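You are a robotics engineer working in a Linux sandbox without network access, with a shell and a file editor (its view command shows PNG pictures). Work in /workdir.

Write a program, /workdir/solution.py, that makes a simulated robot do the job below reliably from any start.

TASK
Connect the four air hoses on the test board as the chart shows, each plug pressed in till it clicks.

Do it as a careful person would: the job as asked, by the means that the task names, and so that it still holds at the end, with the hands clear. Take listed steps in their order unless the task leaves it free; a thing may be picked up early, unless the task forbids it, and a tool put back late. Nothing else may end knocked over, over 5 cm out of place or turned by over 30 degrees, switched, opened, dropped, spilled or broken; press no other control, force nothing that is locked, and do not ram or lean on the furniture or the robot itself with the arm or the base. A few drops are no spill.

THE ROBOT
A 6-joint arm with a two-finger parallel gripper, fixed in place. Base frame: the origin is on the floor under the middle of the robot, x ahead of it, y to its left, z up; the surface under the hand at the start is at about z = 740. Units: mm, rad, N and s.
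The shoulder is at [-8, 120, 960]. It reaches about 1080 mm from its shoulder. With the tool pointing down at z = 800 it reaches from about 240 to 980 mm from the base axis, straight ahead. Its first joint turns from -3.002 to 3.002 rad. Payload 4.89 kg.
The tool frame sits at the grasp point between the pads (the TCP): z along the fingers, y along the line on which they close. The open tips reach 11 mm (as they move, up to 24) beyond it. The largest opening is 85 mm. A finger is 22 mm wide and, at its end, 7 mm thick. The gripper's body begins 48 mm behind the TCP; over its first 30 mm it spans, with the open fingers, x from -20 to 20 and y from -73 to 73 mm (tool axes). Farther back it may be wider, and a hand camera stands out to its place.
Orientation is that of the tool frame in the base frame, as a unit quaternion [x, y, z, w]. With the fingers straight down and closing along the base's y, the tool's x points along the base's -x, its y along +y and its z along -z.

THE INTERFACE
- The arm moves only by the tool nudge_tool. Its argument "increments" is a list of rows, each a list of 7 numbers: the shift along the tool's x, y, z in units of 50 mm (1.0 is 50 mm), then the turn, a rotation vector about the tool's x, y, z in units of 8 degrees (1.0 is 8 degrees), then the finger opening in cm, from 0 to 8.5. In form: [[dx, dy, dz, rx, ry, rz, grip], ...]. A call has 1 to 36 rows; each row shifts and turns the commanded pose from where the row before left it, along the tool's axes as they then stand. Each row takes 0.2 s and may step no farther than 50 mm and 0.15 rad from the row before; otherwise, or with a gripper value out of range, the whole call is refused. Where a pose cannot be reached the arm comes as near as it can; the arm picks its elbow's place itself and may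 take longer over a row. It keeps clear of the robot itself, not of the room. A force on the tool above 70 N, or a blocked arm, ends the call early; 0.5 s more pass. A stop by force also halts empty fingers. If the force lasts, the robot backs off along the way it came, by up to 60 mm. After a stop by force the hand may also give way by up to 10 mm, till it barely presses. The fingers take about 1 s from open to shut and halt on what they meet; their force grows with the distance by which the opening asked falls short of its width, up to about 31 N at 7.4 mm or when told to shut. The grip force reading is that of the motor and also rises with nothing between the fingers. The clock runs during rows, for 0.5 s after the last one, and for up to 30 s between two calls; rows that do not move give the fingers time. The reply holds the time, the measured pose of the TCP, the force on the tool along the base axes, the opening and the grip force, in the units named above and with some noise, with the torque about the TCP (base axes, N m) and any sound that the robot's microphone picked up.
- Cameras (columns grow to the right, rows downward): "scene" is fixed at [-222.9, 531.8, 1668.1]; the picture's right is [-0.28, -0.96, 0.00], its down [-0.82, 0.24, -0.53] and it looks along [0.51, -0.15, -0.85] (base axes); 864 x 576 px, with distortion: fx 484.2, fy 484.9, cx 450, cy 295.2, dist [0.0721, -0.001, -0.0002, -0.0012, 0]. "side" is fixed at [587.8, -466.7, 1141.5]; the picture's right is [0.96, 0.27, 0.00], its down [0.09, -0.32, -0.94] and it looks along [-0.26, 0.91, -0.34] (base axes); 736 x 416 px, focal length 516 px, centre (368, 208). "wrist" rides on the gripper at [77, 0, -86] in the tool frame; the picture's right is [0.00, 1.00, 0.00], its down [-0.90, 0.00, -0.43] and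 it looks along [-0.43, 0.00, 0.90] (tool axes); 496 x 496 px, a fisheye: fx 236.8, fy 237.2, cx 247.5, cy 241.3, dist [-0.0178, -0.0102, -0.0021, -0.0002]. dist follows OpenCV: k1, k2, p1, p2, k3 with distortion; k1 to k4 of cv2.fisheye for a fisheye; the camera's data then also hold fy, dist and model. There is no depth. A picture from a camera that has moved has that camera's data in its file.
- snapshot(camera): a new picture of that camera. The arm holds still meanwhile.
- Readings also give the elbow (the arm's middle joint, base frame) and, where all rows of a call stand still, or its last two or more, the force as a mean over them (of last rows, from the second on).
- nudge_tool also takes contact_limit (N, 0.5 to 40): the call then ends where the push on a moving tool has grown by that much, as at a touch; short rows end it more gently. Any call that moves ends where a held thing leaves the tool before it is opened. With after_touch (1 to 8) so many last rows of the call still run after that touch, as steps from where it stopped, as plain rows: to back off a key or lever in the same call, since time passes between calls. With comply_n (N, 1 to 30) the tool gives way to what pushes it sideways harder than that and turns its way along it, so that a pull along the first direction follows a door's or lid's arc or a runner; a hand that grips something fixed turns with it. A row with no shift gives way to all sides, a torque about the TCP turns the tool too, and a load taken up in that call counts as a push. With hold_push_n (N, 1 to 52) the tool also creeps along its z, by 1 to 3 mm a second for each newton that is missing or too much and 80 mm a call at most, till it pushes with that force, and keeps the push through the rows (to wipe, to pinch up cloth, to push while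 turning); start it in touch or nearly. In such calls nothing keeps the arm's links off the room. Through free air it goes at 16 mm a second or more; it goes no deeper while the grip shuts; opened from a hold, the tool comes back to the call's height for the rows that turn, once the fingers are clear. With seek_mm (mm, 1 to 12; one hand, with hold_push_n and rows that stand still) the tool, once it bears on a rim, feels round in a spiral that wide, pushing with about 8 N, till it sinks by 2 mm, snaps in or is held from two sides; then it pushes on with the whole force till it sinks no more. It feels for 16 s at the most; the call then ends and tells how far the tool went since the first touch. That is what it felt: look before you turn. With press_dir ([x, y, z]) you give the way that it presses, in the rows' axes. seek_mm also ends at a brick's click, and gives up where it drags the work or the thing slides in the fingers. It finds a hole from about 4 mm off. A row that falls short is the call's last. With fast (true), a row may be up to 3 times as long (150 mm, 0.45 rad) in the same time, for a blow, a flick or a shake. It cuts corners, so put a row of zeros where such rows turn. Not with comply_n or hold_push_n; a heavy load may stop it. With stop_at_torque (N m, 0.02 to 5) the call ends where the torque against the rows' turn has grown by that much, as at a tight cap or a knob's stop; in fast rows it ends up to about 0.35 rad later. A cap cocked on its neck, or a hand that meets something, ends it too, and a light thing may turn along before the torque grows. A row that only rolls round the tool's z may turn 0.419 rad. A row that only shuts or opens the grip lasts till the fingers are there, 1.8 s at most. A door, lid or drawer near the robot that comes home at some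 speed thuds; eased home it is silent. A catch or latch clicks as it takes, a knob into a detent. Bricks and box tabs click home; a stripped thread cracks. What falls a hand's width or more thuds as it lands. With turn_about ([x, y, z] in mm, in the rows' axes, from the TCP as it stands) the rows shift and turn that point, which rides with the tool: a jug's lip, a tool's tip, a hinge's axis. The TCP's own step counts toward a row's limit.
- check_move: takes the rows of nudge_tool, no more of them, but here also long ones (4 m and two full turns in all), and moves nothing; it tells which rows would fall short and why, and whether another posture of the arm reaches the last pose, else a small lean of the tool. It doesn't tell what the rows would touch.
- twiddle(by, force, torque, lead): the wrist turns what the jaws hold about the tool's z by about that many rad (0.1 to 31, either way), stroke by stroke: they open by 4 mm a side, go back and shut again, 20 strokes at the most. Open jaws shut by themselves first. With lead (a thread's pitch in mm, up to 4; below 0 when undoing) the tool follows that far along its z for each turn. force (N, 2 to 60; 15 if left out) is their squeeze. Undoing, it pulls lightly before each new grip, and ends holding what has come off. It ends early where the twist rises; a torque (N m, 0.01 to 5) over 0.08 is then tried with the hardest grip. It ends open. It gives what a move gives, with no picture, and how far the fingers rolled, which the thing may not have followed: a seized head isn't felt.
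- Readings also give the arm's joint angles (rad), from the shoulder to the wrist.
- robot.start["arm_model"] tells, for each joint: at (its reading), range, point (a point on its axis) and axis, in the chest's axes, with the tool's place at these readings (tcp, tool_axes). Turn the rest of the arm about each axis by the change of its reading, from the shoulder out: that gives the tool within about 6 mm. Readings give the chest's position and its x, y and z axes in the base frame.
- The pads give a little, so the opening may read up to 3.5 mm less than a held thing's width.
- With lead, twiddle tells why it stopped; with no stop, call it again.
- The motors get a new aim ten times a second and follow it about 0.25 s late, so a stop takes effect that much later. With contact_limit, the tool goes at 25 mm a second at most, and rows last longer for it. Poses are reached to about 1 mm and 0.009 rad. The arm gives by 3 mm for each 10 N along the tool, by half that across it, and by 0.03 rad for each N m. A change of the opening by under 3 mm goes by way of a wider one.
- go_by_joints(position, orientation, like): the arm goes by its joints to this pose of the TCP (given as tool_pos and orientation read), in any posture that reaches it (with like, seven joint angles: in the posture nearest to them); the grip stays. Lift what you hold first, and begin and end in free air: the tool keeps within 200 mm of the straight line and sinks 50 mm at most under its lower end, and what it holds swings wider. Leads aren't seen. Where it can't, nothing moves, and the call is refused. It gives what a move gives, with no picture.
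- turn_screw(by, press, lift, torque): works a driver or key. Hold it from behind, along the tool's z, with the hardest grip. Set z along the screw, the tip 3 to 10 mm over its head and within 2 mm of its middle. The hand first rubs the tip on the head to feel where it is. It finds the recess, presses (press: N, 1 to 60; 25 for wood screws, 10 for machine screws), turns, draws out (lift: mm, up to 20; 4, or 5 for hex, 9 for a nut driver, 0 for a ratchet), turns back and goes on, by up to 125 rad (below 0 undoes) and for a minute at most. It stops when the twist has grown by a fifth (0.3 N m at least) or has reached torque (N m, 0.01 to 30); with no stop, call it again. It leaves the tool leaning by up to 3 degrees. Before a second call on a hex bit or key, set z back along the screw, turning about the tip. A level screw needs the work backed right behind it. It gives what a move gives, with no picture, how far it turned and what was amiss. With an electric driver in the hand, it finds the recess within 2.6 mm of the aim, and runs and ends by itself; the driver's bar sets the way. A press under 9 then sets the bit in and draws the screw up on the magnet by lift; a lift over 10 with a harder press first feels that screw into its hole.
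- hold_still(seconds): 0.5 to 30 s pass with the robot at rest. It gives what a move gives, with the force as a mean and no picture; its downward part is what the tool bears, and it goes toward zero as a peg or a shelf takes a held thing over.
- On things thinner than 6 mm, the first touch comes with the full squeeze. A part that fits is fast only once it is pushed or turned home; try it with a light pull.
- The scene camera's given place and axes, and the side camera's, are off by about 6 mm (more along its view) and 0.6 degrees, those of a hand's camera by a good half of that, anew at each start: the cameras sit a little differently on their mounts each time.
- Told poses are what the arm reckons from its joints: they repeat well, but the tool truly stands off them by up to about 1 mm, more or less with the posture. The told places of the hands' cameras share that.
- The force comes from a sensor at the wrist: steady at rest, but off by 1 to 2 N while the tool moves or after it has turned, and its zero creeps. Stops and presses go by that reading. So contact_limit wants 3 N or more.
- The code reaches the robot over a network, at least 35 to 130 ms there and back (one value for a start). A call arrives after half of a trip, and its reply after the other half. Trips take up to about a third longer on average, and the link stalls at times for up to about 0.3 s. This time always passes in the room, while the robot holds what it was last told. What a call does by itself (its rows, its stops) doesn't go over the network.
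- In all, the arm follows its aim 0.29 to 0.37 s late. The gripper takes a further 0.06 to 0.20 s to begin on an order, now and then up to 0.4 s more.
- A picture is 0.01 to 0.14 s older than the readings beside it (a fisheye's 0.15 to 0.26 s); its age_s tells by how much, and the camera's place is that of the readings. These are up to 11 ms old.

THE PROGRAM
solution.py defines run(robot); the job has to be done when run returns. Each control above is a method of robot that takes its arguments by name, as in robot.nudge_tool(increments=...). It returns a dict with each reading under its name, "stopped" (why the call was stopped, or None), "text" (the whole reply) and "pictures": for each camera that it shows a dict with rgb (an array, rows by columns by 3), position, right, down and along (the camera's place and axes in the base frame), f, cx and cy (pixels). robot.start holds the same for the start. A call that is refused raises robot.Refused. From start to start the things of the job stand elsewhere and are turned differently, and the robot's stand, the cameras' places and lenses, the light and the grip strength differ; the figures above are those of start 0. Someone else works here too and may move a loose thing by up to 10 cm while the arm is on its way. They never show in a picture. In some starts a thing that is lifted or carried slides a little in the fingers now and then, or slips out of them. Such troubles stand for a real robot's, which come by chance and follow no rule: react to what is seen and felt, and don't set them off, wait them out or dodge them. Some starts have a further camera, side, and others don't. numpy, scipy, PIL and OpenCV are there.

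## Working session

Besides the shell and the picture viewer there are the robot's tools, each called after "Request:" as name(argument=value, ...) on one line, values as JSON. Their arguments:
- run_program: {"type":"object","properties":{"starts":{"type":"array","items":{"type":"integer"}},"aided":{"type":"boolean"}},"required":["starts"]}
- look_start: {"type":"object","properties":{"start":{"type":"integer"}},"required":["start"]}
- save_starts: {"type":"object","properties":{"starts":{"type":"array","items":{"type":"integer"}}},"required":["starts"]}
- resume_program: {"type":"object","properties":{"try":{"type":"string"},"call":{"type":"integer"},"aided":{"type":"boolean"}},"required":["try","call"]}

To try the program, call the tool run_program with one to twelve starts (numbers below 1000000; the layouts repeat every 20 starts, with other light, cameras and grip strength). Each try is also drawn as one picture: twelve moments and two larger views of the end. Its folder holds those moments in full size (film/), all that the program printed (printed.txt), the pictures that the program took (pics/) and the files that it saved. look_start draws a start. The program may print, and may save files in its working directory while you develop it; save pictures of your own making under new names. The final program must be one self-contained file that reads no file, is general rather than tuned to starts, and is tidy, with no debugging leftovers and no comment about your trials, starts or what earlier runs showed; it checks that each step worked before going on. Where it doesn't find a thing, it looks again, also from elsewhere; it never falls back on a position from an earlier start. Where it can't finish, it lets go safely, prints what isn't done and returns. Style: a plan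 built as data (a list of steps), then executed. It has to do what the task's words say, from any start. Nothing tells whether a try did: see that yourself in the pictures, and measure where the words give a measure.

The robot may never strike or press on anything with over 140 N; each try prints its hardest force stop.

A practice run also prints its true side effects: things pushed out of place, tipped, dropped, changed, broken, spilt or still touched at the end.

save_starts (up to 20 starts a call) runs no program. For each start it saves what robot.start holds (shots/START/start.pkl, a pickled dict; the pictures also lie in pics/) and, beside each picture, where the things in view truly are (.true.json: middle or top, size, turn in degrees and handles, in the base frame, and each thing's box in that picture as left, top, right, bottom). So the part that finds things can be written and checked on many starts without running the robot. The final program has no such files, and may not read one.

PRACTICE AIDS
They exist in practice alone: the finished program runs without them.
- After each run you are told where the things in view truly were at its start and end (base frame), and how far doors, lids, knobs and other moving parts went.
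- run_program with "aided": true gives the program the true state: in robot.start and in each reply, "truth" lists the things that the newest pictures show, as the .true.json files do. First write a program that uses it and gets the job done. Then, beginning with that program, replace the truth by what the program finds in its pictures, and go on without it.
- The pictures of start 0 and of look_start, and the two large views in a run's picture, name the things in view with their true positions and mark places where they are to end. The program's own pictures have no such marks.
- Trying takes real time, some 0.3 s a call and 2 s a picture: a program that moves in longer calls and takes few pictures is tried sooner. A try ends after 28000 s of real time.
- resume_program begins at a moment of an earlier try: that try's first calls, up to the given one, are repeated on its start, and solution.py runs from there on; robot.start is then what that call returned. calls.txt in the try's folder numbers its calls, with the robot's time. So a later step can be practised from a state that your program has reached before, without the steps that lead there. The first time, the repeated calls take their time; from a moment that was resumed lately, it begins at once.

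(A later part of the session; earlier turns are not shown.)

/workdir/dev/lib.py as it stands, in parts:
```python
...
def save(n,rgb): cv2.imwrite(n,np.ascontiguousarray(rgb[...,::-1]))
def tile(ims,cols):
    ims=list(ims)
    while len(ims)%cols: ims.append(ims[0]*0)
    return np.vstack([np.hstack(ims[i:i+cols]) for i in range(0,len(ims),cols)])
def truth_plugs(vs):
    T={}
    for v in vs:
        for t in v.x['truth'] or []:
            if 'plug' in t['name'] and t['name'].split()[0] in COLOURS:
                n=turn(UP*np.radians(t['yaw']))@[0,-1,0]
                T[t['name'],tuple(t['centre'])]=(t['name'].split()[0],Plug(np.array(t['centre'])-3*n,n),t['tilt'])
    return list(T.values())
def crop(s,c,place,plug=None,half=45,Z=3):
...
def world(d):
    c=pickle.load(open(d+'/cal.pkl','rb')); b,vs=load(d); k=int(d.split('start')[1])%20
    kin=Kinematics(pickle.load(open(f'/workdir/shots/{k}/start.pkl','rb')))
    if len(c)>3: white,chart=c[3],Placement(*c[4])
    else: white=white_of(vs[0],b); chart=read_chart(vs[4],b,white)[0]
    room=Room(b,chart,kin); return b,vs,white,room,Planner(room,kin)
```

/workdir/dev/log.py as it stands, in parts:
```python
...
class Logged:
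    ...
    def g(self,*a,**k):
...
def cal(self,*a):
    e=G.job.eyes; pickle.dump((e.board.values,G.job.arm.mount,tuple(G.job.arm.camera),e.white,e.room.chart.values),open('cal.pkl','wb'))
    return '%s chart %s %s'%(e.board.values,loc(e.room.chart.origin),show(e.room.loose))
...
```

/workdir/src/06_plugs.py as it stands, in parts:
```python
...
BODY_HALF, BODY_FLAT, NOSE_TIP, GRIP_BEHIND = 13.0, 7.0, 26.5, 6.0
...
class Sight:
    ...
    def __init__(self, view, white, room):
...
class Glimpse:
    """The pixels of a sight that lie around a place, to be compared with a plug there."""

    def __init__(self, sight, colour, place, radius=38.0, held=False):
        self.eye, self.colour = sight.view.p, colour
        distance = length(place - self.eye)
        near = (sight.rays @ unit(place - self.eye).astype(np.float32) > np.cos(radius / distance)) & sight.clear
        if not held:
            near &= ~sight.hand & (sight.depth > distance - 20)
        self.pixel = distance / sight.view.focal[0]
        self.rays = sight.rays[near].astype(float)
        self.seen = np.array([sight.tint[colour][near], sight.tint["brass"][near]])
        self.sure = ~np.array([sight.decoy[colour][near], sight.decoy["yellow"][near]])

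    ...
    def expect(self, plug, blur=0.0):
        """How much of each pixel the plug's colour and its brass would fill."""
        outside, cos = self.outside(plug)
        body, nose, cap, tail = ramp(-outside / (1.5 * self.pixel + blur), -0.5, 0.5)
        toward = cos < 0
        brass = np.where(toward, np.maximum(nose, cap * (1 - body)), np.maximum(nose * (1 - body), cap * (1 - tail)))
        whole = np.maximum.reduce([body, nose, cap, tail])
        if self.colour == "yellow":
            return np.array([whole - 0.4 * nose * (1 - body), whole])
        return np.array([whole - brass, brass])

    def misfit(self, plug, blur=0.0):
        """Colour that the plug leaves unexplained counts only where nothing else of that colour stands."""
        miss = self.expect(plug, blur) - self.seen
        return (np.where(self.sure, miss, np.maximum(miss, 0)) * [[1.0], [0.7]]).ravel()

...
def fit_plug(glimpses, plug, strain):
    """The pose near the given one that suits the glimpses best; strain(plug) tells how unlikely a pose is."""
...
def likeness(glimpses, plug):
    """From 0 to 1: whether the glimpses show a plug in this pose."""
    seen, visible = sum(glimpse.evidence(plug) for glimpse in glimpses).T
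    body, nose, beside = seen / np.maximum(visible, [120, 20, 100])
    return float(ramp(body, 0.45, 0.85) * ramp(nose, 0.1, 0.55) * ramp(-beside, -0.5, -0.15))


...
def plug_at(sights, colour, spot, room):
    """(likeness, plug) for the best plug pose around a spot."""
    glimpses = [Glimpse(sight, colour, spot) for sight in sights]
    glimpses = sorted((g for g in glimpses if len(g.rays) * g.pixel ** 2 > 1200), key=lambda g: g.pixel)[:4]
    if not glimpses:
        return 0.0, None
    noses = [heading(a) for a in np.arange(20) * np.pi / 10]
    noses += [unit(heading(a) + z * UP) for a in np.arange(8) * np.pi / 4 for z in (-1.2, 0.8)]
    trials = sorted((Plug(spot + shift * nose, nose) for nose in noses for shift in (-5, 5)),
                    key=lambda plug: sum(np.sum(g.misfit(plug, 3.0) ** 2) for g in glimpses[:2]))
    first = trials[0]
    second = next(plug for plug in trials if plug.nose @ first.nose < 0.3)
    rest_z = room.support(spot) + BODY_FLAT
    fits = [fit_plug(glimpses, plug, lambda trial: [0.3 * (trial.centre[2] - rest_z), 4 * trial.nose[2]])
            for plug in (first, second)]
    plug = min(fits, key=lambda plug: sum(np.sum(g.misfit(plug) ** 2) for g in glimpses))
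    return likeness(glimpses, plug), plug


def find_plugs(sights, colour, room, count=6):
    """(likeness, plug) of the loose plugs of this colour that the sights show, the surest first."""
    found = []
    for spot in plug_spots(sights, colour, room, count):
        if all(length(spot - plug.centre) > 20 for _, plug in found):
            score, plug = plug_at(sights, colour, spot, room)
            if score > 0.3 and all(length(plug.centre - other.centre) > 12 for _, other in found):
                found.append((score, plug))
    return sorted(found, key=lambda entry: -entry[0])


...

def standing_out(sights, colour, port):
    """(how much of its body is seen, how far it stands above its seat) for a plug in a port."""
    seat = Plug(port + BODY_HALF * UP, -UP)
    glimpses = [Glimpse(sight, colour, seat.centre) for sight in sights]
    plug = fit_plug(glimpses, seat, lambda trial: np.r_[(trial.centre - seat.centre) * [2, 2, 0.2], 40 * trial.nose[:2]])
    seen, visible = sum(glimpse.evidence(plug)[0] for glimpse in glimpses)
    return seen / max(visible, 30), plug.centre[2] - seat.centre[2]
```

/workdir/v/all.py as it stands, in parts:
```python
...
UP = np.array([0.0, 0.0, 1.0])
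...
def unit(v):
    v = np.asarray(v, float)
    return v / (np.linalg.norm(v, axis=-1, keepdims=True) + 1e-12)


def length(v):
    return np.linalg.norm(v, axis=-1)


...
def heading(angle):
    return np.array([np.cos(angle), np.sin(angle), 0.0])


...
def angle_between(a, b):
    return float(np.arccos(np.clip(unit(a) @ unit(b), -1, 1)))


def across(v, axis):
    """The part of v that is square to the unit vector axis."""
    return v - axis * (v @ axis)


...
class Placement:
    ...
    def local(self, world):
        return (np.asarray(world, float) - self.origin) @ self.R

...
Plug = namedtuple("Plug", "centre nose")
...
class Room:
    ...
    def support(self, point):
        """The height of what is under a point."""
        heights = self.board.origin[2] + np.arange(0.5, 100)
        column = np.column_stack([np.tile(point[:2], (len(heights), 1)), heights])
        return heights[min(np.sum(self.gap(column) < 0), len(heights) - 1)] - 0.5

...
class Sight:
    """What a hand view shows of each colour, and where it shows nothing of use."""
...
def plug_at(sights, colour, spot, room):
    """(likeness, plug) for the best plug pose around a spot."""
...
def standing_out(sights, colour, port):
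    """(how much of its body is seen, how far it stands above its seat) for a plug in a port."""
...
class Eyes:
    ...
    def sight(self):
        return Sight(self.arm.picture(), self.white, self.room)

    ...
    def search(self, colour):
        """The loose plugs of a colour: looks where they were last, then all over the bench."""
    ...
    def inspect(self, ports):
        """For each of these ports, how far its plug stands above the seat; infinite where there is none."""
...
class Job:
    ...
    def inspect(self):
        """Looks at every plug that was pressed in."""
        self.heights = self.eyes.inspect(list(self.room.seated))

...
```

View /workdir/v/m.png

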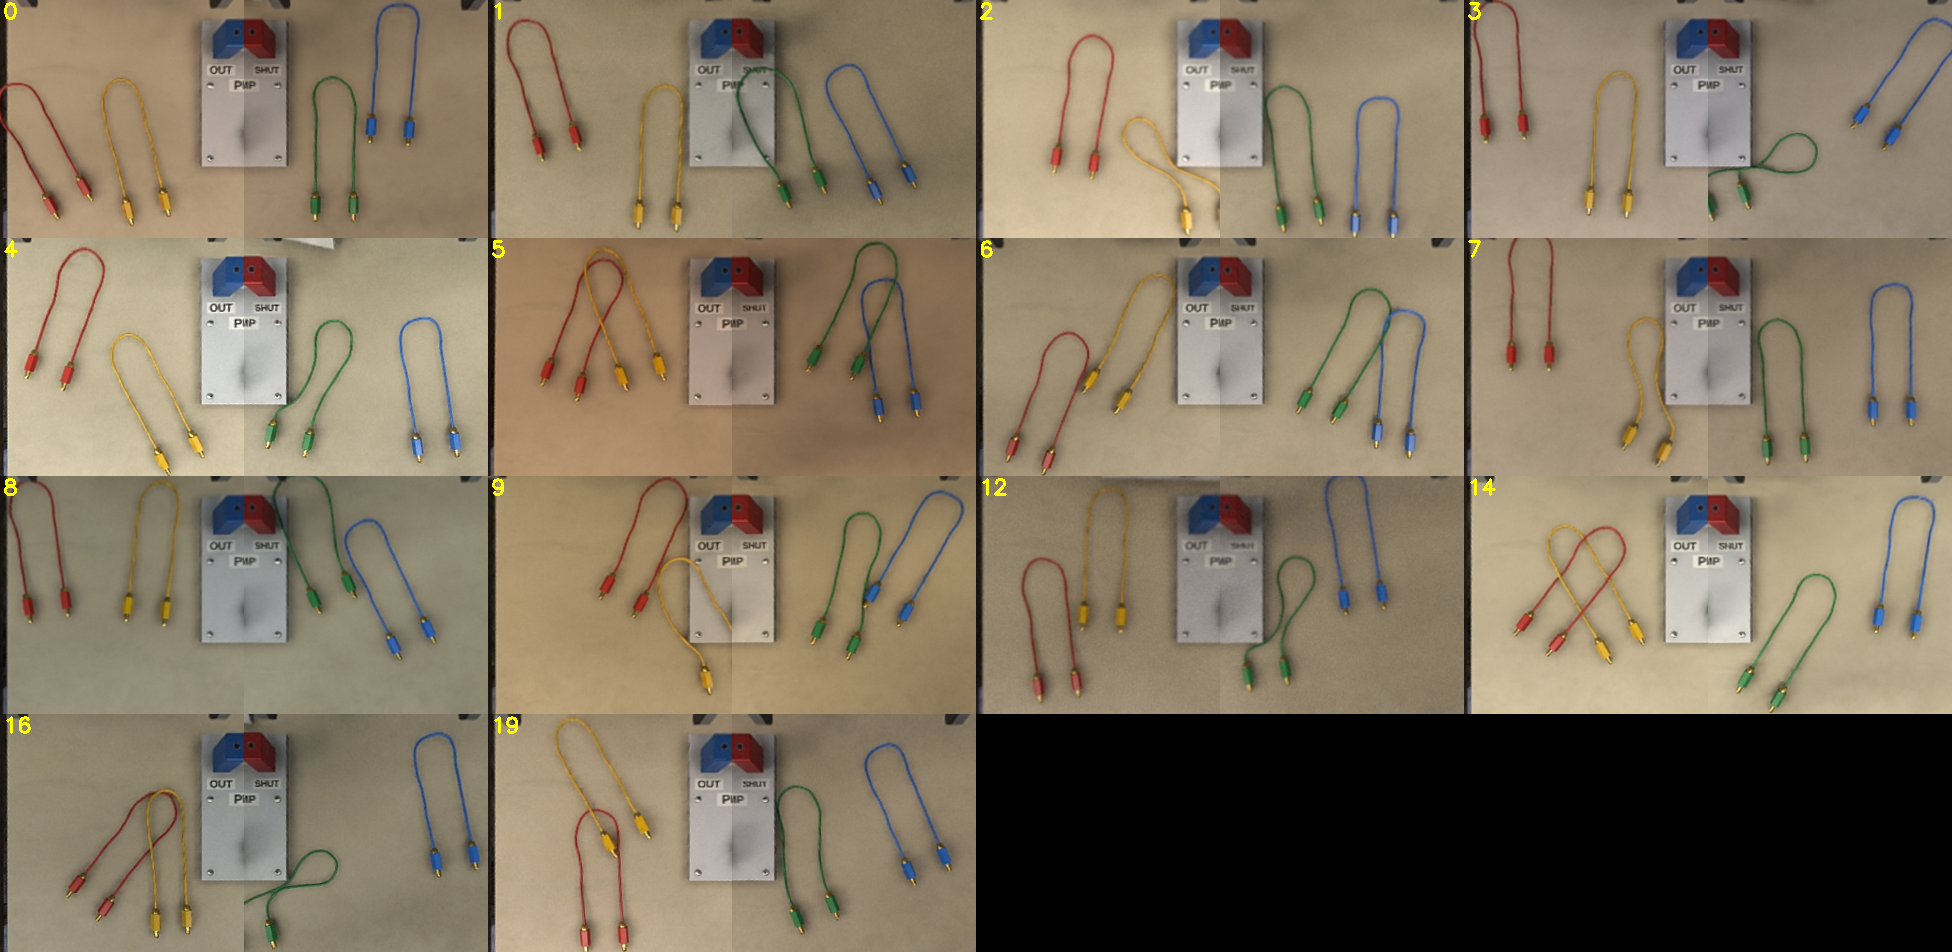

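```bash
cd /workdir && cat runs/01[12]_*/log.txt | grep '  ! ' | sed -E 's/^\[[0-9]+ t[0-9]+\] +! //; s/\[.*//' | sort | uniq -c | sort -rn | head -20; grep -h "pop" runs/01[12]_*/log.txt | cut -c1-250; grep -h "TROUBLE the .* plug is not between" runs/012_*/log.txt | cut -c1-110 | head -30; grep -h "inspect -> {" runs/01[12]_*/log.txt
```

```text
     85 press  snap 
      8 lower stopped in row 2: the force on the tool changed by as much a  
      5 SEAT PUSH OUT 
      3 get_clear stopped in row 1: the held thing left the tool; the commande  
      2 lower stopped in row 1: the force on the tool changed by as much a  
      2 insert   
      1 press stopped in row 1: the held thing left the tool; the commande  
      1 press   
      1 lay_down stopped in row 27: the force on the tool passed its limit at  
      1 insert  pop 
      1 get_clear stopped in row 2: the held thing left the tool; the commande  
      1 carry stopped in row 9: the held thing left the tool; the commande thud 
      1 carry stopped in row 10: the held thing left the tool; the command thud 
[204 t396]     ! insert  pop [ 44.3 -20.7  99.8] [-5.4, -1.6, 3.1] 13.9
[367 t728]   take TROUBLE the blue plug is not between the fingers b[-89   0  63] y-155 t0 b[210 112  13] y-8 
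[369 t728]  connect TROUBLE the blue plug is not between the fingers b[-89   0  63] y-155 t0 b[214 123  12] y0
[198 t383]    carry TROUBLE the red plug is not between the fingers b[ 345 -136    7] y-92 t90 b[ 405 -139    
[200 t383]   insert TROUBLE the red plug is not between the fingers b[ 345 -136    7] y-92 t90 b[ 405 -139    
[200 t383]  connect TROUBLE the red plug is not between the fingers b[ 345 -136    7] y-92 t90 b[ 405 -139    
[301 t583]   take TROUBLE the blue plug is not between the fingers b[ 345 -136    7] y-92 t90 b[ 405 -139    7
[303 t583]  connect TROUBLE the blue plug is not between the fingers b[ 347 -143    7] y-92 t90 b[ 405 -139   
[318 t610]    press TROUBLE the red plug is not between the fingers b[393 -56   7] y-90 t90 b[452 -56   7] y-9
[320 t610]   insert TROUBLE the red plug is not between the fingers b[393 -56   7] y-90 t90 b[452 -56   7] y-9
[320 t610]  connect TROUBLE the red plug is not between the fingers b[393 -56   7] y-90 t90 b[452 -56   7] y-9
[76 t152]    take TROUBLE the yellow plug is not between the fingers b[353  31   8] y-120 t90 b[405   1   8] y
[78 t152]   move_aside TROUBLE the yellow plug is not between the fingers b[353  31   8] y-120 t90 b[405   1  
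[78 t152]  connect TROUBLE the yellow plug is not between the fingers b[353  31   8] y-120 t90 b[405   1   8] 
[502 t956]   take TROUBLE the blue plug is not between the fingers b[-75 143  65] y-175 t1 b[254 109  14] y-17
[504 t956]  connect TROUBLE the blue plug is not between the fingers b[-75 143  65] y-175 t1 b[276 148  15] y1
[565 t1098]   take TROUBLE the blue plug is not between the fingers b[-75 143  65] y-175 t1 b[-282  -70    8] 
[567 t1098]  connect TROUBLE the blue plug is not between the fingers b[-75 143  65] y-175 t1 b[-256  -37    9
[587 t1143]    carry TROUBLE the blue plug is not between the fingers b[-75 143  65] y-175 t1 b[-256  -37    9
[589 t1143]   insert TROUBLE the blue plug is not between the fingers b[-75 143  65] y-175 t1 b[-247   -7   11
[589 t1143]  connect TROUBLE the blue plug is not between the fingers b[-75 143  65] y-175 t1 b[-247   -7   11
[347 t719]   inspect -> {CLAMP OPEN:0.6, D:0.4, PUSH OUT:0.6, B:-0.5, C:0.5, CLAMP SHUT:2.2, A:0.3, PUSH IN:-0.2} 
[394 t775]   inspect -> {CLAMP OPEN:1.5, D:0.0, PUSH OUT:inf, B:-0.2, C:1.2, CLAMP SHUT:1.7, A:0.2, PUSH IN:inf} 
[348 t645]   inspect -> {PUSH OUT:1.8, B:0.1, CLAMP OPEN:1.8, D:-0.1, C:0.9, CLAMP SHUT:3.2, A:0.8, PUSH IN:-0.1} 
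[421 t817]   inspect -> {PUSH OUT:2.5, B:-1.5, CLAMP OPEN:2.0, D:-0.7, C:1.2, CLAMP SHUT:3.2, A:-0.9, PUSH IN:inf} 
[646 t1152]   inspect -> {CLAMP OPEN:0.8, PUSH OUT:3.0, B:1.3, C:0.4, CLAMP SHUT:0.3, PUSH IN:inf, A:-1.1} 
[392 t744]   inspect -> {CLAMP OPEN:1.9, D:-0.2, PUSH OUT:3.8, B:1.5, C:0.2, CLAMP SHUT:inf, A:0.0, PUSH IN:0.7} 
[465 t868]   inspect -> {CLAMP OPEN:1.7, D:0.6, PUSH OUT:inf, B:0.1, C:2.2, CLAMP SHUT:2.1, A:-0.6, PUSH IN:0.8} 
[591 t1078]   inspect -> {CLAMP OPEN:1.6, D:0.4, PUSH OUT:2.5, B:2.2, C:1.7, CLAMP SHUT:1.3, A:-0.3, PUSH IN:inf} 
[375 t706]   inspect -> {CLAMP OPEN:2.5, D:0.6, PUSH OUT:4.0, B:0.6, C:0.1, CLAMP SHUT:1.8, A:-0.3, PUSH IN:0.4} 
[659 t1270]   inspect -> {PUSH OUT:2.7, CLAMP OPEN:1.4, D:0.7, C:1.5, CLAMP SHUT:-0.7, PUSH IN:0.6, A:-0.2} 
```

```bash
cd /workdir && for s in 2 7 9; do echo == $s; grep -h -B2 "is not between" runs/012_start$s/log.txt | grep -v "truth\|connect TROUBLE\|insert TROUBLE" | cut -c1-150 | head -24; done
```

```text
== 2
[197 t381]   insert C 174°
[198 t383]     ! carry stopped in row 9: the held thing left the tool; the commande thud [-291.4  -19.8  180.5] [0.9, -0.9, 1.3] 0.0
[198 t383]    carry TROUBLE the red plug is not between the fingers b[ 345 -136    7] y-92 t90 b[ 405 -139    7] y-92 t90 y[-170  142   64] y135 t1 y[
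--
[293 t565]   take blue Plug([ 345.6 -134.1    7. ] -92° p0.0) Grasp(lean 50 open 34 cost 0.0 head -92)
[299 t580]    lower -> 0.9 
[301 t583]   take TROUBLE the blue plug is not between the fingers b[ 345 -136    7] y-92 t90 b[ 405 -139    7] y-92 t90 y[-170  142   64] y135 t1 y[-
== 7
[313 t604]     held: axial -0.1 side 0.4 skew -2.2 expect [170.2 143.7  97.8] r[167 143  95] y64 t15 r[30  0 64] y-76 t1
[318 t610]     ! press stopped in row 1: the held thing left the tool; the commande  [186.2 146.3  99.3] [-0.2, -12.2, 2.3] 0.0
[318 t610]    press TROUBLE the red plug is not between the fingers b[393 -56   7] y-90 t90 b[452 -56   7] y-90 t90 y[-170  142   63] y34 t0 y[-30  -1
== 9
[67 t136]    take yellow Plug([-113.5  -60.4    8.9] -38° p-7.3) Grasp(lean -30 open 25 cost 4.1 head -47)
[74 t149]     lower -> 0.3 
[76 t152]    take TROUBLE the yellow plug is not between the fingers b[353  31   8] y-120 t90 b[405   1   8] y-120 t90 y[-170  143   65] y30 t1 y[-112
[78 t152]   move_aside TROUBLE the yellow plug is not between the fingers b[353  31   8] y-120 t90 b[405   1   8] y-120 t90 y[-170  143   65] y30 t1 y
--
[493 t939]   take blue Plug([251.6 109.1  15.1] -29° p-28.3) Grasp(lean 45 open 34 cost 0.0 head -7)
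[500 t953]    lower -> 0.6 
[502 t956]   take TROUBLE the blue plug is not between the fingers b[-75 143  65] y-175 t1 b[254 109  14] y-17 t62 y[-170  143   65] y30 t0 y[-192    
--
[556 t1080]   take blue Plug([-279.9  -69.6    7. ] -145° p0.0) Grasp(lean 45 open 34 cost 0.0 head -146)
[563 t1095]    lower -> 0.5 
[565 t1098]   take TROUBLE the blue plug is not between the fingers b[-75 143  65] y-175 t1 b[-282  -70    8] y-146 t90 y[-170  143   65] y30 t0 y[-19
--
[586 t1140]   insert A 75°
[587 t1143]     ! carry stopped in row 10: the held thing left the tool; the command thud [-210.9  -28.6  179.5] [-1.9, -0.6, 0.2] 0.0
[587 t1143]    carry TROUBLE the blue plug is not between the fingers b[-75 143  65] y-175 t1 b[-256  -37    9] y-161 t85 y[-170  143   65] y30 t0 y[-
```

```bash
cd /workdir && grep -h "examine ->" runs/012_start9/log.txt runs/012_start0/log.txt | cut -c1-200; ls runs/012_start9 | head -8; cat > dev/t5.py <<'E'
exec(open('dev/lib.py').read())
# re-run plug_at on all examine pairs, compare with the truth
import re
rows=[]
for d in sorted(sum((glob.glob('runs/'+a+'*') for a in sys.argv[1:]),[])):
    if not glob.glob(d+'/cal.pkl'): continue
    b,vs,white,room,pl=world(d); ex=[v for v in vs if v.x['tag']=='examine']
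    L=[l for l in open(d+'/log.txt') if ' examine ' in l and ('->' in l or 'TROUBLE' in l)]
    for l in L:
        n=int(l[1:].split()[0]); pair=[v for v in ex if v.x['call']<=n][-2:]
        m=re.search(r'Plug\(\[([^\]]*)\]',l)
        if not m or not pair[-1].x['truth']: continue
        spot=b.world([float(x) for x in m.group(1).split()])
        T=[(length(p.centre-spot),c,p,t) for c,p,t in truth_plugs(pair[-1:])]
        if not T: continue
        dist,c,tp,tilt=min(T,key=lambda e:e[0])
        room.seated=pair[-1].x['seated']; S=[Sight(v,white,room) for v in pair]
        sc,p=plug_at(S,c,spot,room)
        tc=tp.centre+3*tp.nose
        err=p.centre+3*p.nose-tc; ang=np.degrees(angle_between(across(p.nose,UP),tp.nose))
        rows.append((length(err),ang))
        if length(err)>1.5 or (ang>8 and tilt>80) or sc<0.6: print(d,n,c,'score %.2f'%sc,'err',err,'ang %.0f'%ang,'tilt',tilt,'pitch %.0f'%np.degrees(np.arcsin(p.nose[2])),b.local(tc))
print(len(rows),np.percentile(np.array(rows),[50,90],axis=0))
E
python3 dev/t5.py 011 012
```

```text
[24 t55]   examine -> [Plug([-172.3 -101.5    7. ] -77° p0.0), [Plug([-275.8   17.3    7.4] -118° p1.0), Plug([-113.2  -89.5    7.6] -77° p-0.0)]] y[-172 -103    8] y-78 t90 y[-113  -91    8] y-78 t90
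[66 t136]   examine -> [Plug([-113.5  -60.4    8.9] -38° p-7.3), [Plug([-277.1   18.1    6.8] -122° p-2.4)]] y[-170  143   65] y30 t1 y[-112  -62    9] y128 t82
[87 t173]   examine -> [Plug([-125.6  -40.4   18. ] -48° p3.9), [Plug([-276.5   17.6    7. ] -121° p-1.6)]] y[-170  143   65] y30 t1 y[-124  -42   19] y138 t92
[96 t194]   examine -> [Plug([-125.5  -40.4   17.9] -48° p4.0), [Plug([-276.4   17.6    7.1] -121° p-1.8)]] y[-170  143   65] y30 t1 y[-124  -42   19] y138 t92
[105 t214]   examine -> [Plug([-125.9  -40.3   17. ] -46° p0.0), [Plug([-276.5   17.8    7.3] -121° p-1.2)]] y[-170  143   65] y30 t1 y[-124  -42   19] y138 t92
[114 t234]   examine -> [Plug([-125.5  -40.5   18. ] -47° p4.5), [Plug([-276.5   17.6    6.9] -121° p-1.8)]] y[-170  143   65] y30 t1 y[-124  -42   19] y138 t92
[123 t253]   examine -> [Plug([-125.7  -40.2   18. ] -48° p4.5), [Plug([-276.7   17.7    6.9] -121° p-1.6)]] y[-170  143   65] y30 t1 y[-124  -42   19] y138 t92
[133 t277]   examine -> [Plug([268.6 -24.6   7. ] -112° p0.0), [Plug([323.9 -48.5   7.7] -112° p0.7), Plug([353.8  32.1   7.5] -119° p0.5), Plug([405.6   2.8   8.2] -119° p0.0)]] g[269 -26   8] y-113 
[169 t350]   examine -> [Plug([279.6   6.9   7. ] -61° p0.0), [Plug([354.5  32.5   7.5] -119° p-0.2), Plug([406.3   2.9   7.8] -120° p0.1)]] g[ 75 143  65] y165 t0 g[281   5   8] y-62 t90
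[208 t426]   examine -> [Plug([-328.7   46.     7. ] -118° p0.0), [Plug([-275.7   17.1    7.4] -117° p0.2)]] r[-330   45    8] y-119 t90 r[-277   16    8] y-119 t90
[249 t505]   examine -> [Plug([-221.6   95.9   16.6] -118° p-31.2), [Plug([-157.5  -16.2   16.9] -76° p-2.7)]] r[31  1 65] y-5 t1 r[-223   95   15] y62 t60
[269 t549]   examine -> [Plug([-223.4   93.4   10.8] 68° p14.6), [Plug([-164.8  -21.3   17.5] -84° p-1.1)]] r[31  1 65] y-5 t1 r[-225   92   10] y68 t75
[406 t772]   examine -> [Plug([-245.1  -66.3    7. ] 60° p0.0), [Plug([-192.8    9.3   18. ] -75° p0.8)]] r[31  1 65] y-5 t0 r[-244  -63    8] y-115 t88
[452 t862]   examine -> [Plug([353.9  32.6   7. ] -119° p0.0), [Plug([406.4   2.8   7.9] -118° p0.4)]] b[353  31   8] y-120 t90 b[405   1   8] y-120 t90
[492 t939]   examine -> [Plug([251.6 109.1  15.1] -29° p-28.3), []] b[-75 143  65] y-175 t1 b[254 109  14] y-17 t62
[513 t978]   examine -> [Plug([251.4 155.2   8.7] -9° p-5.1), []] b[-75 143  65] y-175 t1 b[254 155   9] y-1 t85
[531 t1023]   examine -> [Plug([251.  156.    8.8] -8° p-5.4), []] b[-75 143  65] y-175 t1 b[255 156   9] y0 t84
[555 t1080]   examine -> [Plug([-279.9  -69.6    7. ] -145° p0.0), [Plug([-193.1    8.9   18. ] -77° p2.3)]] b[-75 143  65] y-175 t1 b[-282  -70    8] y-146 t90
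[578 t1122]   examine -> [Plug([-254.4  -36.9    8.6] -161° p-4.3), [Plug([-193.2    9.8   17.6] -76° p3.4)]] b[-75 143  65] y-175 t1 b[-256  -37    9] y-161 t85
[600 t1168]   examine -> [Plug([-243.8   -8.1   11.6] -174° p-17.4), [Plug([-192.7   10.    17.2] -75° p-3.2), Plug([-217.3   90.5   43.5] -166° p3.8)]] b[-75 143  65] y-175 t1 b[-247   -7   11] y-171
[25 t54]   examine -> [Plug([ 244.9 -105.6    7. ] -89° p0.0), [Plug([ 305.2 -105.4    7.5] -89° p0.2), Plug([333.   17.7   7.5] -95° p1.1), Plug([397.3  14.5   5.1] -87° p-4.1)]] g[ 245 -108    7] y-
[66 t133]   examine -> [Plug([275.3 -40.7   7. ] -58° p0.0), [Plug([332.9  17.4   7.5] -94° p0.2), Plug([392.4  12.7   7.7] -94° p0.7)]] g[ 75 142  64] y156 t1 g[276 -43   7] y-59 t90
[108 t210]   examine -> [Plug([-256.3  -98.3    7. ] -76° p0.0), [Plug([-384.2  -76.1    8. ] -60° p0.0), Plug([-447.8 -106.5    2.2] -67° p-3.2), Plug([-314.7 -112.6    7.4] -76° p-0.4)]] y[-313 -115
[149 t290]   examine -> [Plug([-313.1  -88.     7. ] -106° p0.0), [Plug([-384.7  -76.6    7.5] -60° p-0.7), Plug([-436.7 -105.3    7.8] -62° p-1.1)]] y[-314  -90    7] y-106 t90 y[-169  142   63] y44 
[187 t366]   examine -> [Plug([-384.2  -76.4    7. ] -60° p0.0), [Plug([-436.6 -105.6    6.7] -60° p-1.1)]] r[-435 -108    7] y-61 t90 r[-383  -78    7] y-61 t90
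[228 t442]   examine -> [Plug([-264.9  -41.4    8.9] -154° p-8.3), []] r[-267  -43    8] y-168 t82 r[31  0 63] y-5 t0
[268 t520]   examine -> [Plug([332.6  17.5   7. ] -94° p0.0), [Plug([392.7  12.7   7.3] -94° p0.1)]] b[333  15   7] y-94 t90 b[393  10   7] y-94 t90
[310 t597]   examine -> [Plug([205.9  97.7  13.5] 124° p14.8), []] b[-89   0  63] y-155 t0 b[206  97  15] y-17 t56
[341 t670]   examine -> [Plug([203.7  98.1  16.6] -22° p-31.6), []] b[-89   0  63] y-155 t0 b[207  97  14] y-16 t59
[359 t708]   examine -> [Plug([207.7 112.6  15. ] -7° p-26.4), []] b[-89   0  63] y-155 t0 b[210 112  13] y-8 t63
cal.pkl
calls.txt
film
film.png
log.txt
pics
printed.txt
s0004_wrist_survey.pkl
runs/011_start12 66 green score 1.00 err [ 0.65  0.3  -0.03] ang 178 tilt 89 pitch -3 [149.99 -78.95   8.4 ]
runs/011_start5 224 red score 1.00 err [ 0.1   0.2  -0.62] ang 12 tilt 83 pitch -7 [-278.06  -31.06    8.43]
runs/012_start0 228 red score 1.00 err [-0.27  0.76 -0.03] ang 13 tilt 82 pitch -8 [-266.78  -43.01    8.48]
runs/012_start2 354 blue score 1.00 err [0.31 0.45 0.28] ang 175 tilt 83 pitch -9 [185.47 -62.71   9.27]
runs/012_start2 376 blue score 1.00 err [-0.14  0.14  0.18] ang 160 tilt 81 pitch -10 [-308.06   77.4     9.27]
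runs/012_start3 500 red score 1.00 err [ 0.33  0.75 -0.3 ] ang 179 tilt 90 pitch 1 [288.33   1.7    7.77]
runs/012_start3 518 red score 1.00 err [ 0.86  0.29 -0.77] ang 179 tilt 90 pitch -1 [277.02 -22.34   8.77]
runs/012_start6 231 red score 1.00 err [0.35 0.65 0.14] ang 14 tilt 81 pitch -8 [-224.02   31.04    8.55]
runs/012_start6 316 blue score 0.65 err [ 1.08 -0.08 -0.08] ang 172 tilt 94 pitch 3 [116.09  55.9   18.55]
runs/012_start7 155 yellow score 1.00 err [-0.71  0.19  0.44] ang 180 tilt 90 pitch 0 [-216.53   -9.23    7.02]
runs/012_start7 299 red score 1.00 err [-1.23  0.36  0.9 ] ang 23 tilt 75 pitch -15 [-275.22  -14.17    9.02]
runs/012_start7 335 red score 1.00 err [ 0.38 -0.15  1.16] ang 179 tilt 93 pitch 2 [134.91 149.87  54.02]
runs/012_start7 354 red score 1.00 err [-0.6   1.13  0.87] ang 152 tilt 64 pitch -27 [142.69 176.03  23.02]
runs/012_start7 466 red score 1.00 err [0.15 0.3  0.56] ang 180 tilt 84 pitch -6 [278.45  55.82   8.02]
runs/012_start8 64 green score 1.00 err [-0.26 -0.74  0.68] ang 180 tilt 90 pitch -1 [222.01  19.06   7.46]
runs/012_start9 66 yellow score 1.00 err [-0.1  -0.57 -0.19] ang 167 tilt 82 pitch -7 [-111.53  -61.74    8.69]
runs/012_start9 87 yellow score 1.00 err [-0.05 -0.91 -0.49] ang 174 tilt 92 pitch 4 [-124.26  -41.94   18.69]
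runs/012_start9 96 yellow score 1.00 err [ 0.1  -1.03 -0.59] ang 174 tilt 92 pitch 4 [-124.26  -41.94   18.69]
runs/012_start9 105 yellow score 1.00 err [-0.06 -1.09 -0.04] ang 175 tilt 92 pitch 3 [-124.26  -41.94   18.69]
runs/012_start9 114 yellow score 1.00 err [-0.05 -1.08 -0.42] ang 174 tilt 92 pitch 5 [-124.26  -41.94   18.69]
runs/012_start9 123 yellow score 1.00 err [ 0.04 -0.69 -0.47] ang 174 tilt 92 pitch 4 [-124.26  -41.94   18.69]
runs/012_start9 133 green score 1.00 err [-1.79  0.27  0.14] ang 0 tilt 90 pitch 1 [268.89 -26.33   7.69]
runs/012_start9 208 red score 1.00 err [-1.25 -1.11 -0.01] ang 1 tilt 90 pitch 1 [-330.04   45.      7.69]
runs/012_start9 406 red score 1.00 err [ 0.23 -0.98  0.16] ang 176 tilt 88 pitch -1 [-244.47  -63.17    7.69]
runs/012_start9 513 blue score 1.00 err [-0.24 -0.74 -0.25] ang 9 tilt 85 pitch -5 [254.01 155.39   8.69]
runs/012_start9 531 blue score 1.00 err [-0.88  0.16 -0.17] ang 8 tilt 84 pitch -5 [254.72 156.1    8.69]
runs/012_start9 555 blue score 1.00 err [-1.53 -0.92 -0.14] ang 0 tilt 90 pitch 1 [-281.94  -69.54    7.69]
126 [[  0.81   0.59]
 [  1.26 175.34]]
```

```bash
cd /workdir && cat > dev/t6.py <<'E'
exec(open('dev/lib.py').read())
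import re
ims=[]
for a in sys.argv[1:]:
    r,n,c=a.split(':'); d='runs/'+r; n=int(n)
    b,vs,white,room,pl=world(d); pair=[v for v in vs if v.x['tag']=='examine' and v.x['call']<=n][-2:]
    l=[l for l in open(d+'/log.txt') if l.startswith('[%d '%n) and 'examine' in l][0]
    spot=b.world([float(x) for x in re.search(r'Plug\(\[([^\]]*)\]',l).group(1).split()])
    room.seated=pair[-1].x['seated']; S=[Sight(v,white,room) for v in pair]
    sc,p=plug_at(S,c,spot,room); print(a,sc,b.local(p.centre),p.nose@b.R)
    ims+=[crop(s,c,spot,p,half=55,Z=2) for s in S]
save('v/m.png',np.hstack(ims))
E
python3 dev/t6.py 012_start9:406:red 012_start0:310:blue 012_start9:249:red 012_start9:87:yellow
```

```text
012_start9:406:red 1.0 [-245.09  -66.32    7.88] [ 0.49  0.87 -0.01]
012_start0:310:blue 0.9693123569094313 [202.98  96.94  17.4 ] [ 0.76 -0.34 -0.56]
012_start9:249:red 0.7266144546738311 [-221.59   95.85   16.62] [-0.41 -0.75 -0.52]
012_start9:87:yellow 1.0 [-125.65  -40.39   18.  ] [ 0.67 -0.74  0.07]
```

View /workdir/v/m.png

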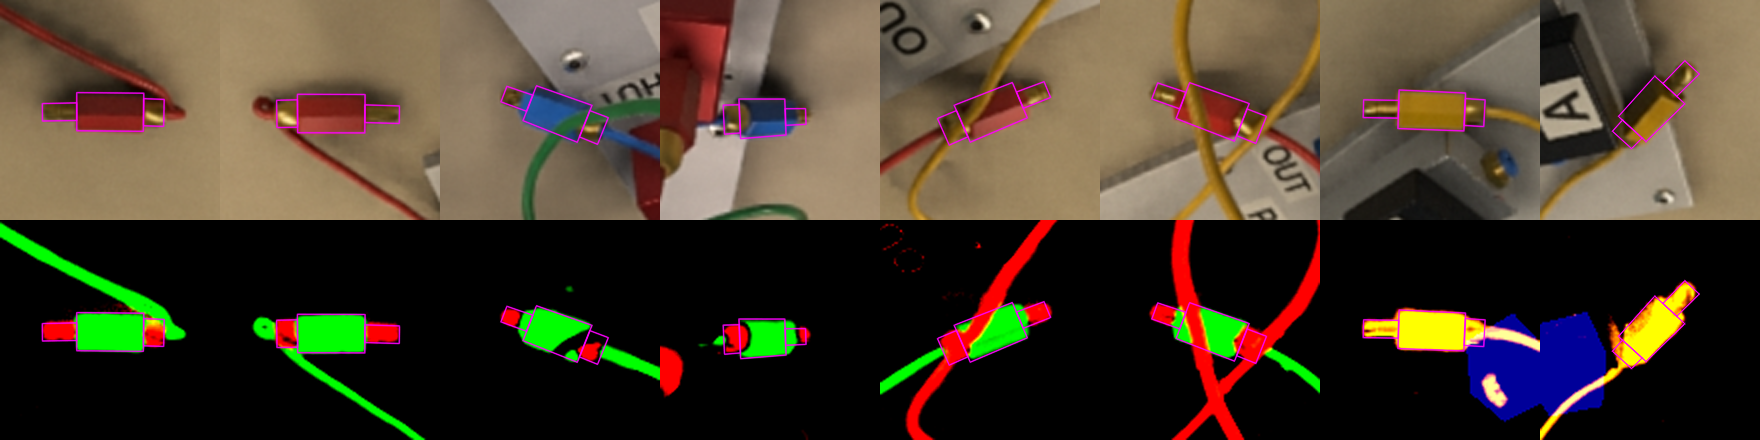

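```bash
cd /workdir && python3 - <<'E'
s=open('src/06_plugs.py').read()
old=s[s.index("    noses = [heading(a) for a in np.arange(20)"):s.index("def find_plugs")]
new='''    noses = [unit(heading(a) + z * UP) for z, count in ((0, 20), (-0.55, 12), (-1.4, 6), (0.8, 6))
             for a in np.arange(count) * 2 * np.pi / count]
    trials = sorted((Plug(spot + shift * nose, nose) for nose in noses for shift in (-5, 5)),
                    key=lambda plug: sum(np.sum(g.misfit(plug, 3.0) ** 2) for g in glimpses[:2]))
    rest_z = room.support(spot) + BODY_FLAT

    def fitted(plug):
        return fit_plug(glimpses, plug, lambda trial: [0.2 * (trial.centre[2] - rest_z), 3 * trial.nose[2]])

    fits = [fitted(trials[0]), fitted(next(plug for plug in trials if abs(plug.nose @ trials[0].nose) < 0.8))]
    fits += [fitted(Plug(plug.centre, -plug.nose)) for plug in fits]
    plug = min(fits, key=lambda plug: sum(np.sum(g.misfit(plug) ** 2) for g in glimpses))
    return likeness(glimpses, plug), plug


'''
open('src/06_plugs.py','w').write(s.replace(old,new))
E
python3 dev/t6.py 012_start9:269:red 012_start0:310:blue 012_start9:249:red 012_start7:354:red
```

```text
012_start9:269:red 1.0 [-223.17   93.96   11.04] [-0.36 -0.89 -0.28]
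012_start0:310:blue 0.969779466759284 [202.98  96.94  17.41] [ 0.76 -0.34 -0.56]
012_start9:249:red 0.7283215579402879 [-221.59   95.85   16.62] [-0.41 -0.75 -0.52]
012_start7:354:red 1.0 [138.89 175.61  25.24] [ 0.85  0.26 -0.45]
```

View /workdir/v/m.png

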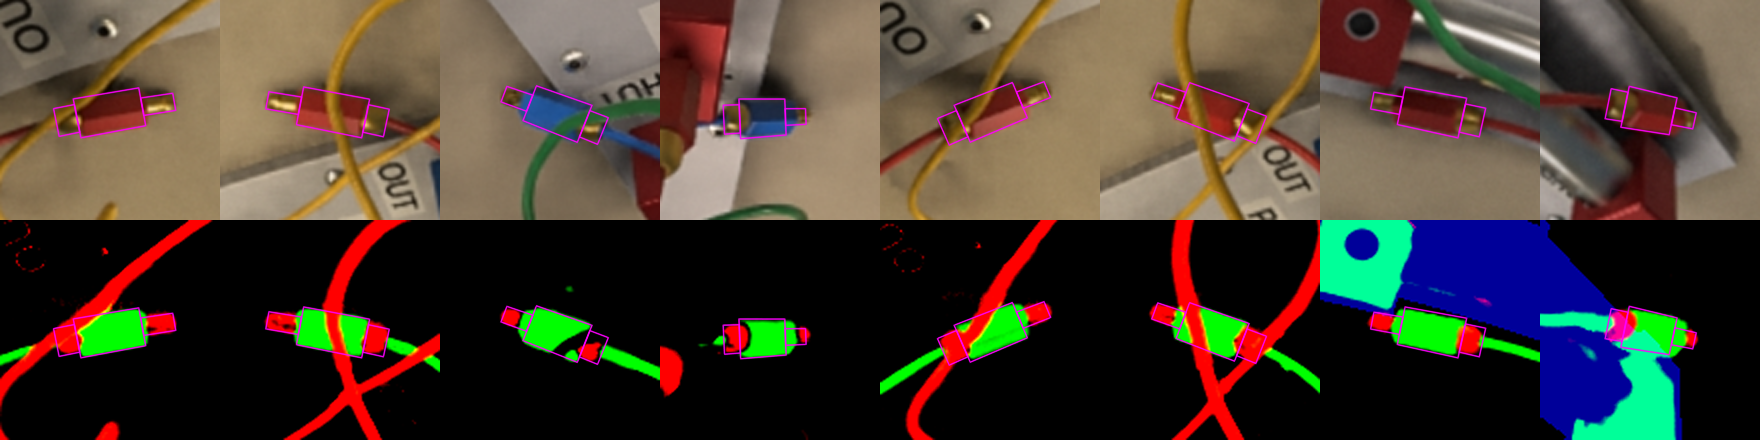

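```bash
cd /workdir && cat > dev/t7.py <<'E'
exec(open('dev/lib.py').read())
ims=[]
for a in sys.argv[1:]:
    r,port=a.split(':'); d='runs/'+r
    b,vs,white,room,pl=world(d); V=[v for v in vs if v.x['tag']=='inspect'][-4:]
    c=V[0].x['seated'][port]; S=[Sight(v,white,room) for v in V]; place=b.port(port)
    S=sorted(S,key=lambda s:length(s.view.p-place))[:3]
    print(a,standing_out(S,c,place),[b.local(s.view.p).round() for s in S])
    ims.append(np.hstack([crop(s,c,place+13*UP,Plug(place+13*UP,-UP),half=26,Z=4) for s in S]))
save('v/m.png',tile(ims,3))
E
python3 dev/t7.py "011_start12:PUSH OUT" "011_start12:PUSH IN" "012_start8:PUSH OUT" "012_start4:CLAMP SHUT" "011_start5:CLAMP SHUT" "012_start7:B"
```

```text
011_start12:PUSH OUT (np.float64(0.0), np.float64(0.7283589982500871)) [array([-199.,  -85.,  200.]), array([-19., -83., 202.]), array([ 25., -80., 201.])]
011_start12:PUSH IN (np.float64(0.0), np.float64(0.8374227947066402)) [array([-19., -83., 202.]), array([ 25., -80., 201.]), array([-199.,  -85.,  200.])]
012_start8:PUSH OUT (np.float64(0.7304750186159281), np.float64(3.9982890934302304)) [array([-338.,  -14.,  335.]), array([ -65., -155.,  350.]), array([  56., -156.,  350.])]
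012_start4:CLAMP SHUT (np.float64(0.0), np.float64(-0.6494832507299861)) [array([335., -17., 335.]), array([  61., -156.,  348.]), array([ -61., -157.,  346.])]
011_start5:CLAMP SHUT (np.float64(0.6605359888479533), np.float64(3.243513119257159)) [array([ 65., -39., 202.]), array([200., -75., 202.]), array([-64., -39., 203.])]
012_start7:B (np.float64(0.8873774622119012), np.float64(2.2353920034678367)) [array([ -64., -153.,  345.]), array([  57., -151.,  346.]), array([-332.,  -13.,  332.])]
```

View /workdir/v/m.png

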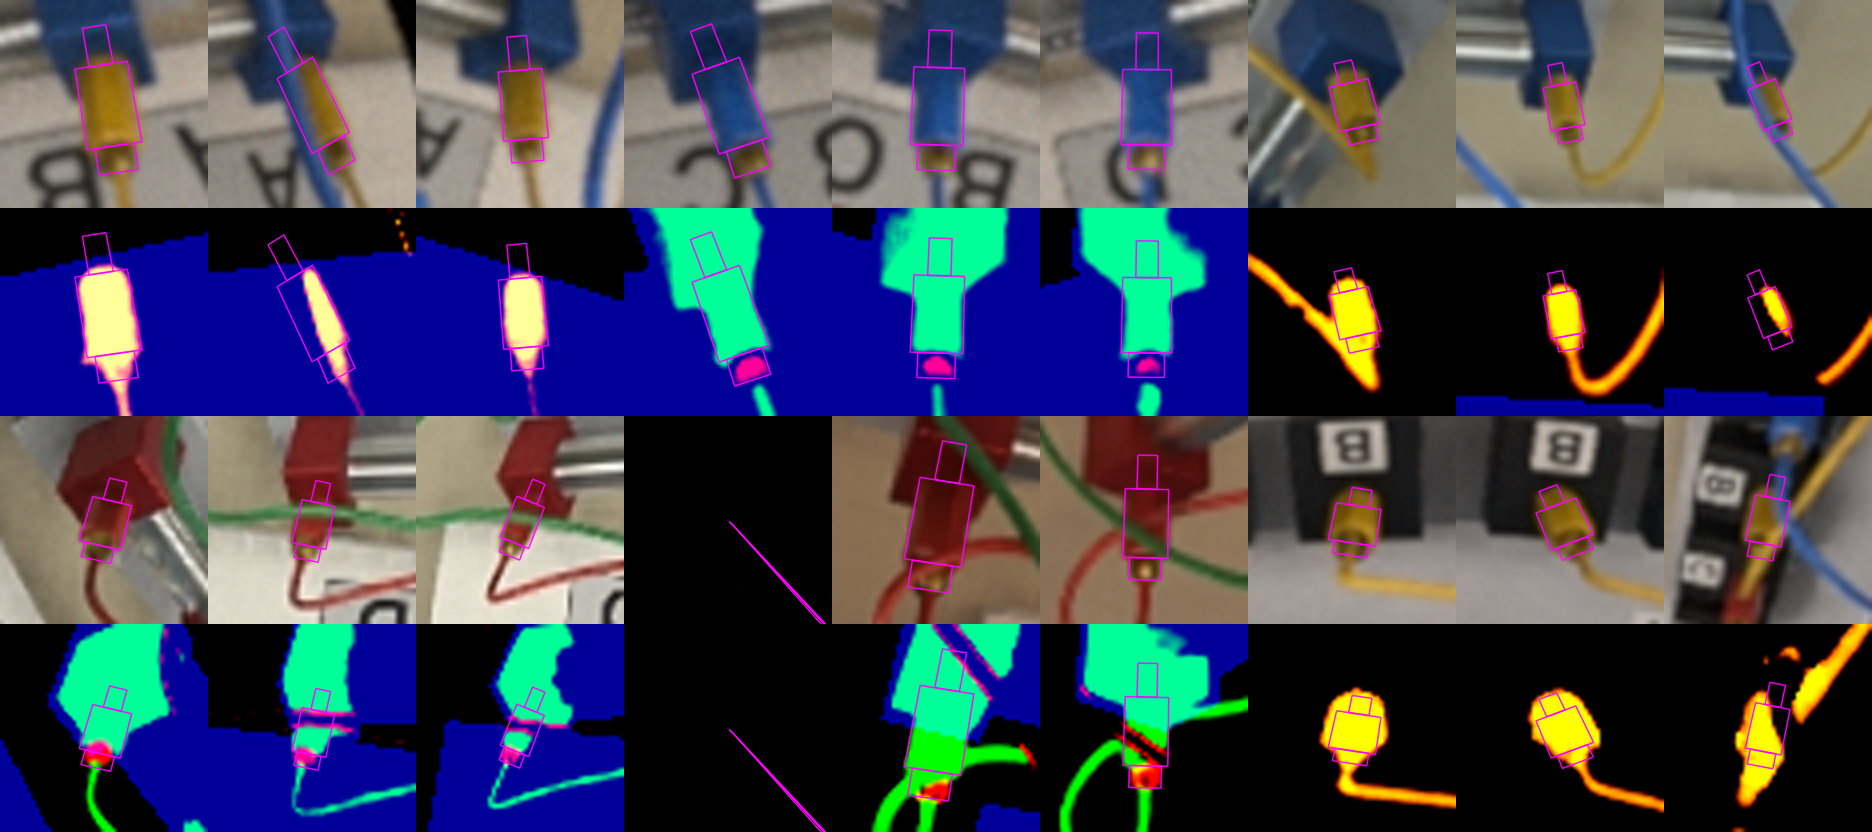

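```bash
cd /workdir && python3 - <<'E'
s=open('src/06_plugs.py').read()
s=s.replace('''    def __init__(self, sight, colour, place, radius=38.0, held=False):
        self.eye, self.colour = sight.view.p, colour
''','''    def __init__(self, sight, colour, place, radius=38.0, held=False, seated=False):
        self.eye, self.colour, self.seated = sight.view.p, colour, seated
''')
s=s.replace('''        toward = cos < 0
''','''        toward, nose = cos < 0, nose * (not self.seated)
''')
s=s[:s.index("def standing_out")]+'''def standing_out(sights, colour, port):
    """How far the plug in a port stands above its seat; infinite where the sights show no plug there."""
    glimpses = [Glimpse(sight, colour, port + 22 * UP, 32, seated=True) for sight in sights]
    plugs = {height: Plug(port + (BODY_HALF + height) * UP, -UP) for height in np.arange(-3, 14, 0.5)}
    height = min(plugs, key=lambda height: sum(np.sum(g.misfit(plugs[height]) ** 2) for g in glimpses))
    shares = []
    for glimpse in glimpses:
        expected = glimpse.expect(plugs[height])
        shares.append(np.min(np.sum(expected * glimpse.seen, 1) / (expected.sum(1) + 1) / (0.55, 0.2)))
    standing_out.shares = shares
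    return height if sorted(shares)[-2] > 1 else np.inf

'''
open('src/06_plugs.py','w').write(s)
E
cat > dev/t8.py <<'E'
exec(open('dev/lib.py').read())
PC={'PUSH OUT':'yellow','B':'yellow','PUSH IN':'blue','A':'blue','CLAMP OPEN':'green','D':'green','CLAMP SHUT':'red','C':'red'}
for d in sorted(sum((glob.glob('runs/'+a+'*') for a in sys.argv[1:]),[])):
    if not glob.glob(d+'/*inspect.pkl'): continue
    b,vs,white,room,pl=world(d); V=[v for v in vs if v.x['tag']=='inspect'][-4:]
    if len(V)<4: continue
    S=[Sight(v,white,room) for v in V]; E=[Sight(v,white,room) for v in vs[:8]]; T=truth_plugs(V); out=[]; emp=[]
    for port,c in PC.items():
        place=b.port(port); h=standing_out(S,c,place); sh=sorted(standing_out.shares)[-2]
        z=[p.centre[2]+3*p.nose[2]-b.origin[2]-63 for cc,p,t in T if cc==c and length((p.centre+3*p.nose-place)[:2])<5]
        out.append('%s %.1f(%s|%.1f)'%(port[-3:],h,'%.1f'%z[0] if z else '-',sh))
        standing_out(E,c,place); emp.append(sorted(standing_out.shares)[-2])
    print(d[5:],' '.join(out),'empty max %.1f'%max(emp))
E
python3 dev/t8.py 011 012
```

```text
011_start1 OUT 1.5(0.7|1.3) B -0.5(1.7|1.6)  IN 0.0(0.7|1.6) A 0.0(1.7|1.4) PEN 0.5(0.7|1.5) D 0.5(1.7|1.6) HUT 2.0(1.7|1.5) C 0.5(1.7|1.7) empty max 0.0
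011_start12 OUT 1.5(1.4|1.1) B -1.0(1.4|1.5)  IN 0.5(1.4|1.5) A 0.0(0.4|1.6) PEN 1.0(0.4|1.5) D -0.5(0.4|1.6) HUT 2.0(1.4|1.5) C 1.0(1.4|1.7) empty max 0.0
011_start5 OUT 1.5(1.4|1.5) B -1.0(0.4|1.6)  IN 0.0(0.4|1.6) A 1.0(1.4|1.6) PEN 1.5(1.4|1.5) D 0.0(0.4|1.6) HUT 2.5(1.4|1.4) C 1.0(1.4|1.7) empty max 0.0
012_start2 OUT 2.5(1.3|1.2) B -3.0(0.3|1.5)  IN inf(0.3|0.6) A inf(1.3|0.4) PEN 2.0(1.3|1.2) D -1.0(0.3|1.6) HUT 2.0(1.3|1.2) C 1.0(1.3|1.6) empty max 0.0
012_start3 OUT 2.5(0.8|1.3) B -2.5(0.8|1.6)  IN inf(0.8|0.8) A -1.5(0.8|1.3) PEN 0.0(0.8|1.2) D inf(-|0.0) HUT 0.0(0.8|1.5) C 0.5(1.8|1.6) empty max 0.0
012_start4 OUT 3.0(0.3|1.4) B -2.5(0.3|1.6)  IN 1.0(1.3|1.3) A -0.5(1.3|1.4) PEN 1.5(0.3|1.2) D 0.0(1.3|1.7) HUT -1.0(0.3|1.0) C -0.5(0.3|1.7) empty max 0.0
012_start6 OUT inf(-|0.0) B -3.0(0.6|1.6)  IN inf(1.6|0.5) A inf(0.6|0.9) PEN 2.0(1.6|1.1) D 0.0(1.6|1.7) HUT 1.5(0.6|1.2) C 1.5(1.6|1.5) empty max 0.0
012_start7 OUT 1.5(0.0|1.3) B -2.5(1.0|1.5)  IN inf(0.0|0.7) A inf(1.0|0.9) PEN 1.5(0.0|1.2) D 0.0(0.0|1.6) HUT 1.5(1.0|1.5) C 1.5(1.0|1.6) empty max 0.0
012_start8 OUT 2.0(1.5|1.3) B -3.0(0.5|1.5)  IN inf(1.5|0.8) A inf(1.5|0.9) PEN 2.0(1.5|1.1) D 0.5(1.5|1.6) HUT 1.5(1.5|1.6) C 0.0(0.5|1.6) empty max 0.1
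012_start9 OUT 1.5(1.7|1.3) B inf(-|0.0)  IN inf(1.7|0.9) A -1.0(1.7|1.1) PEN 1.5(1.7|1.1) D 1.0(1.7|1.7) HUT 0.0(0.7|1.2) C 1.0(1.7|1.6) empty max 0.0
```

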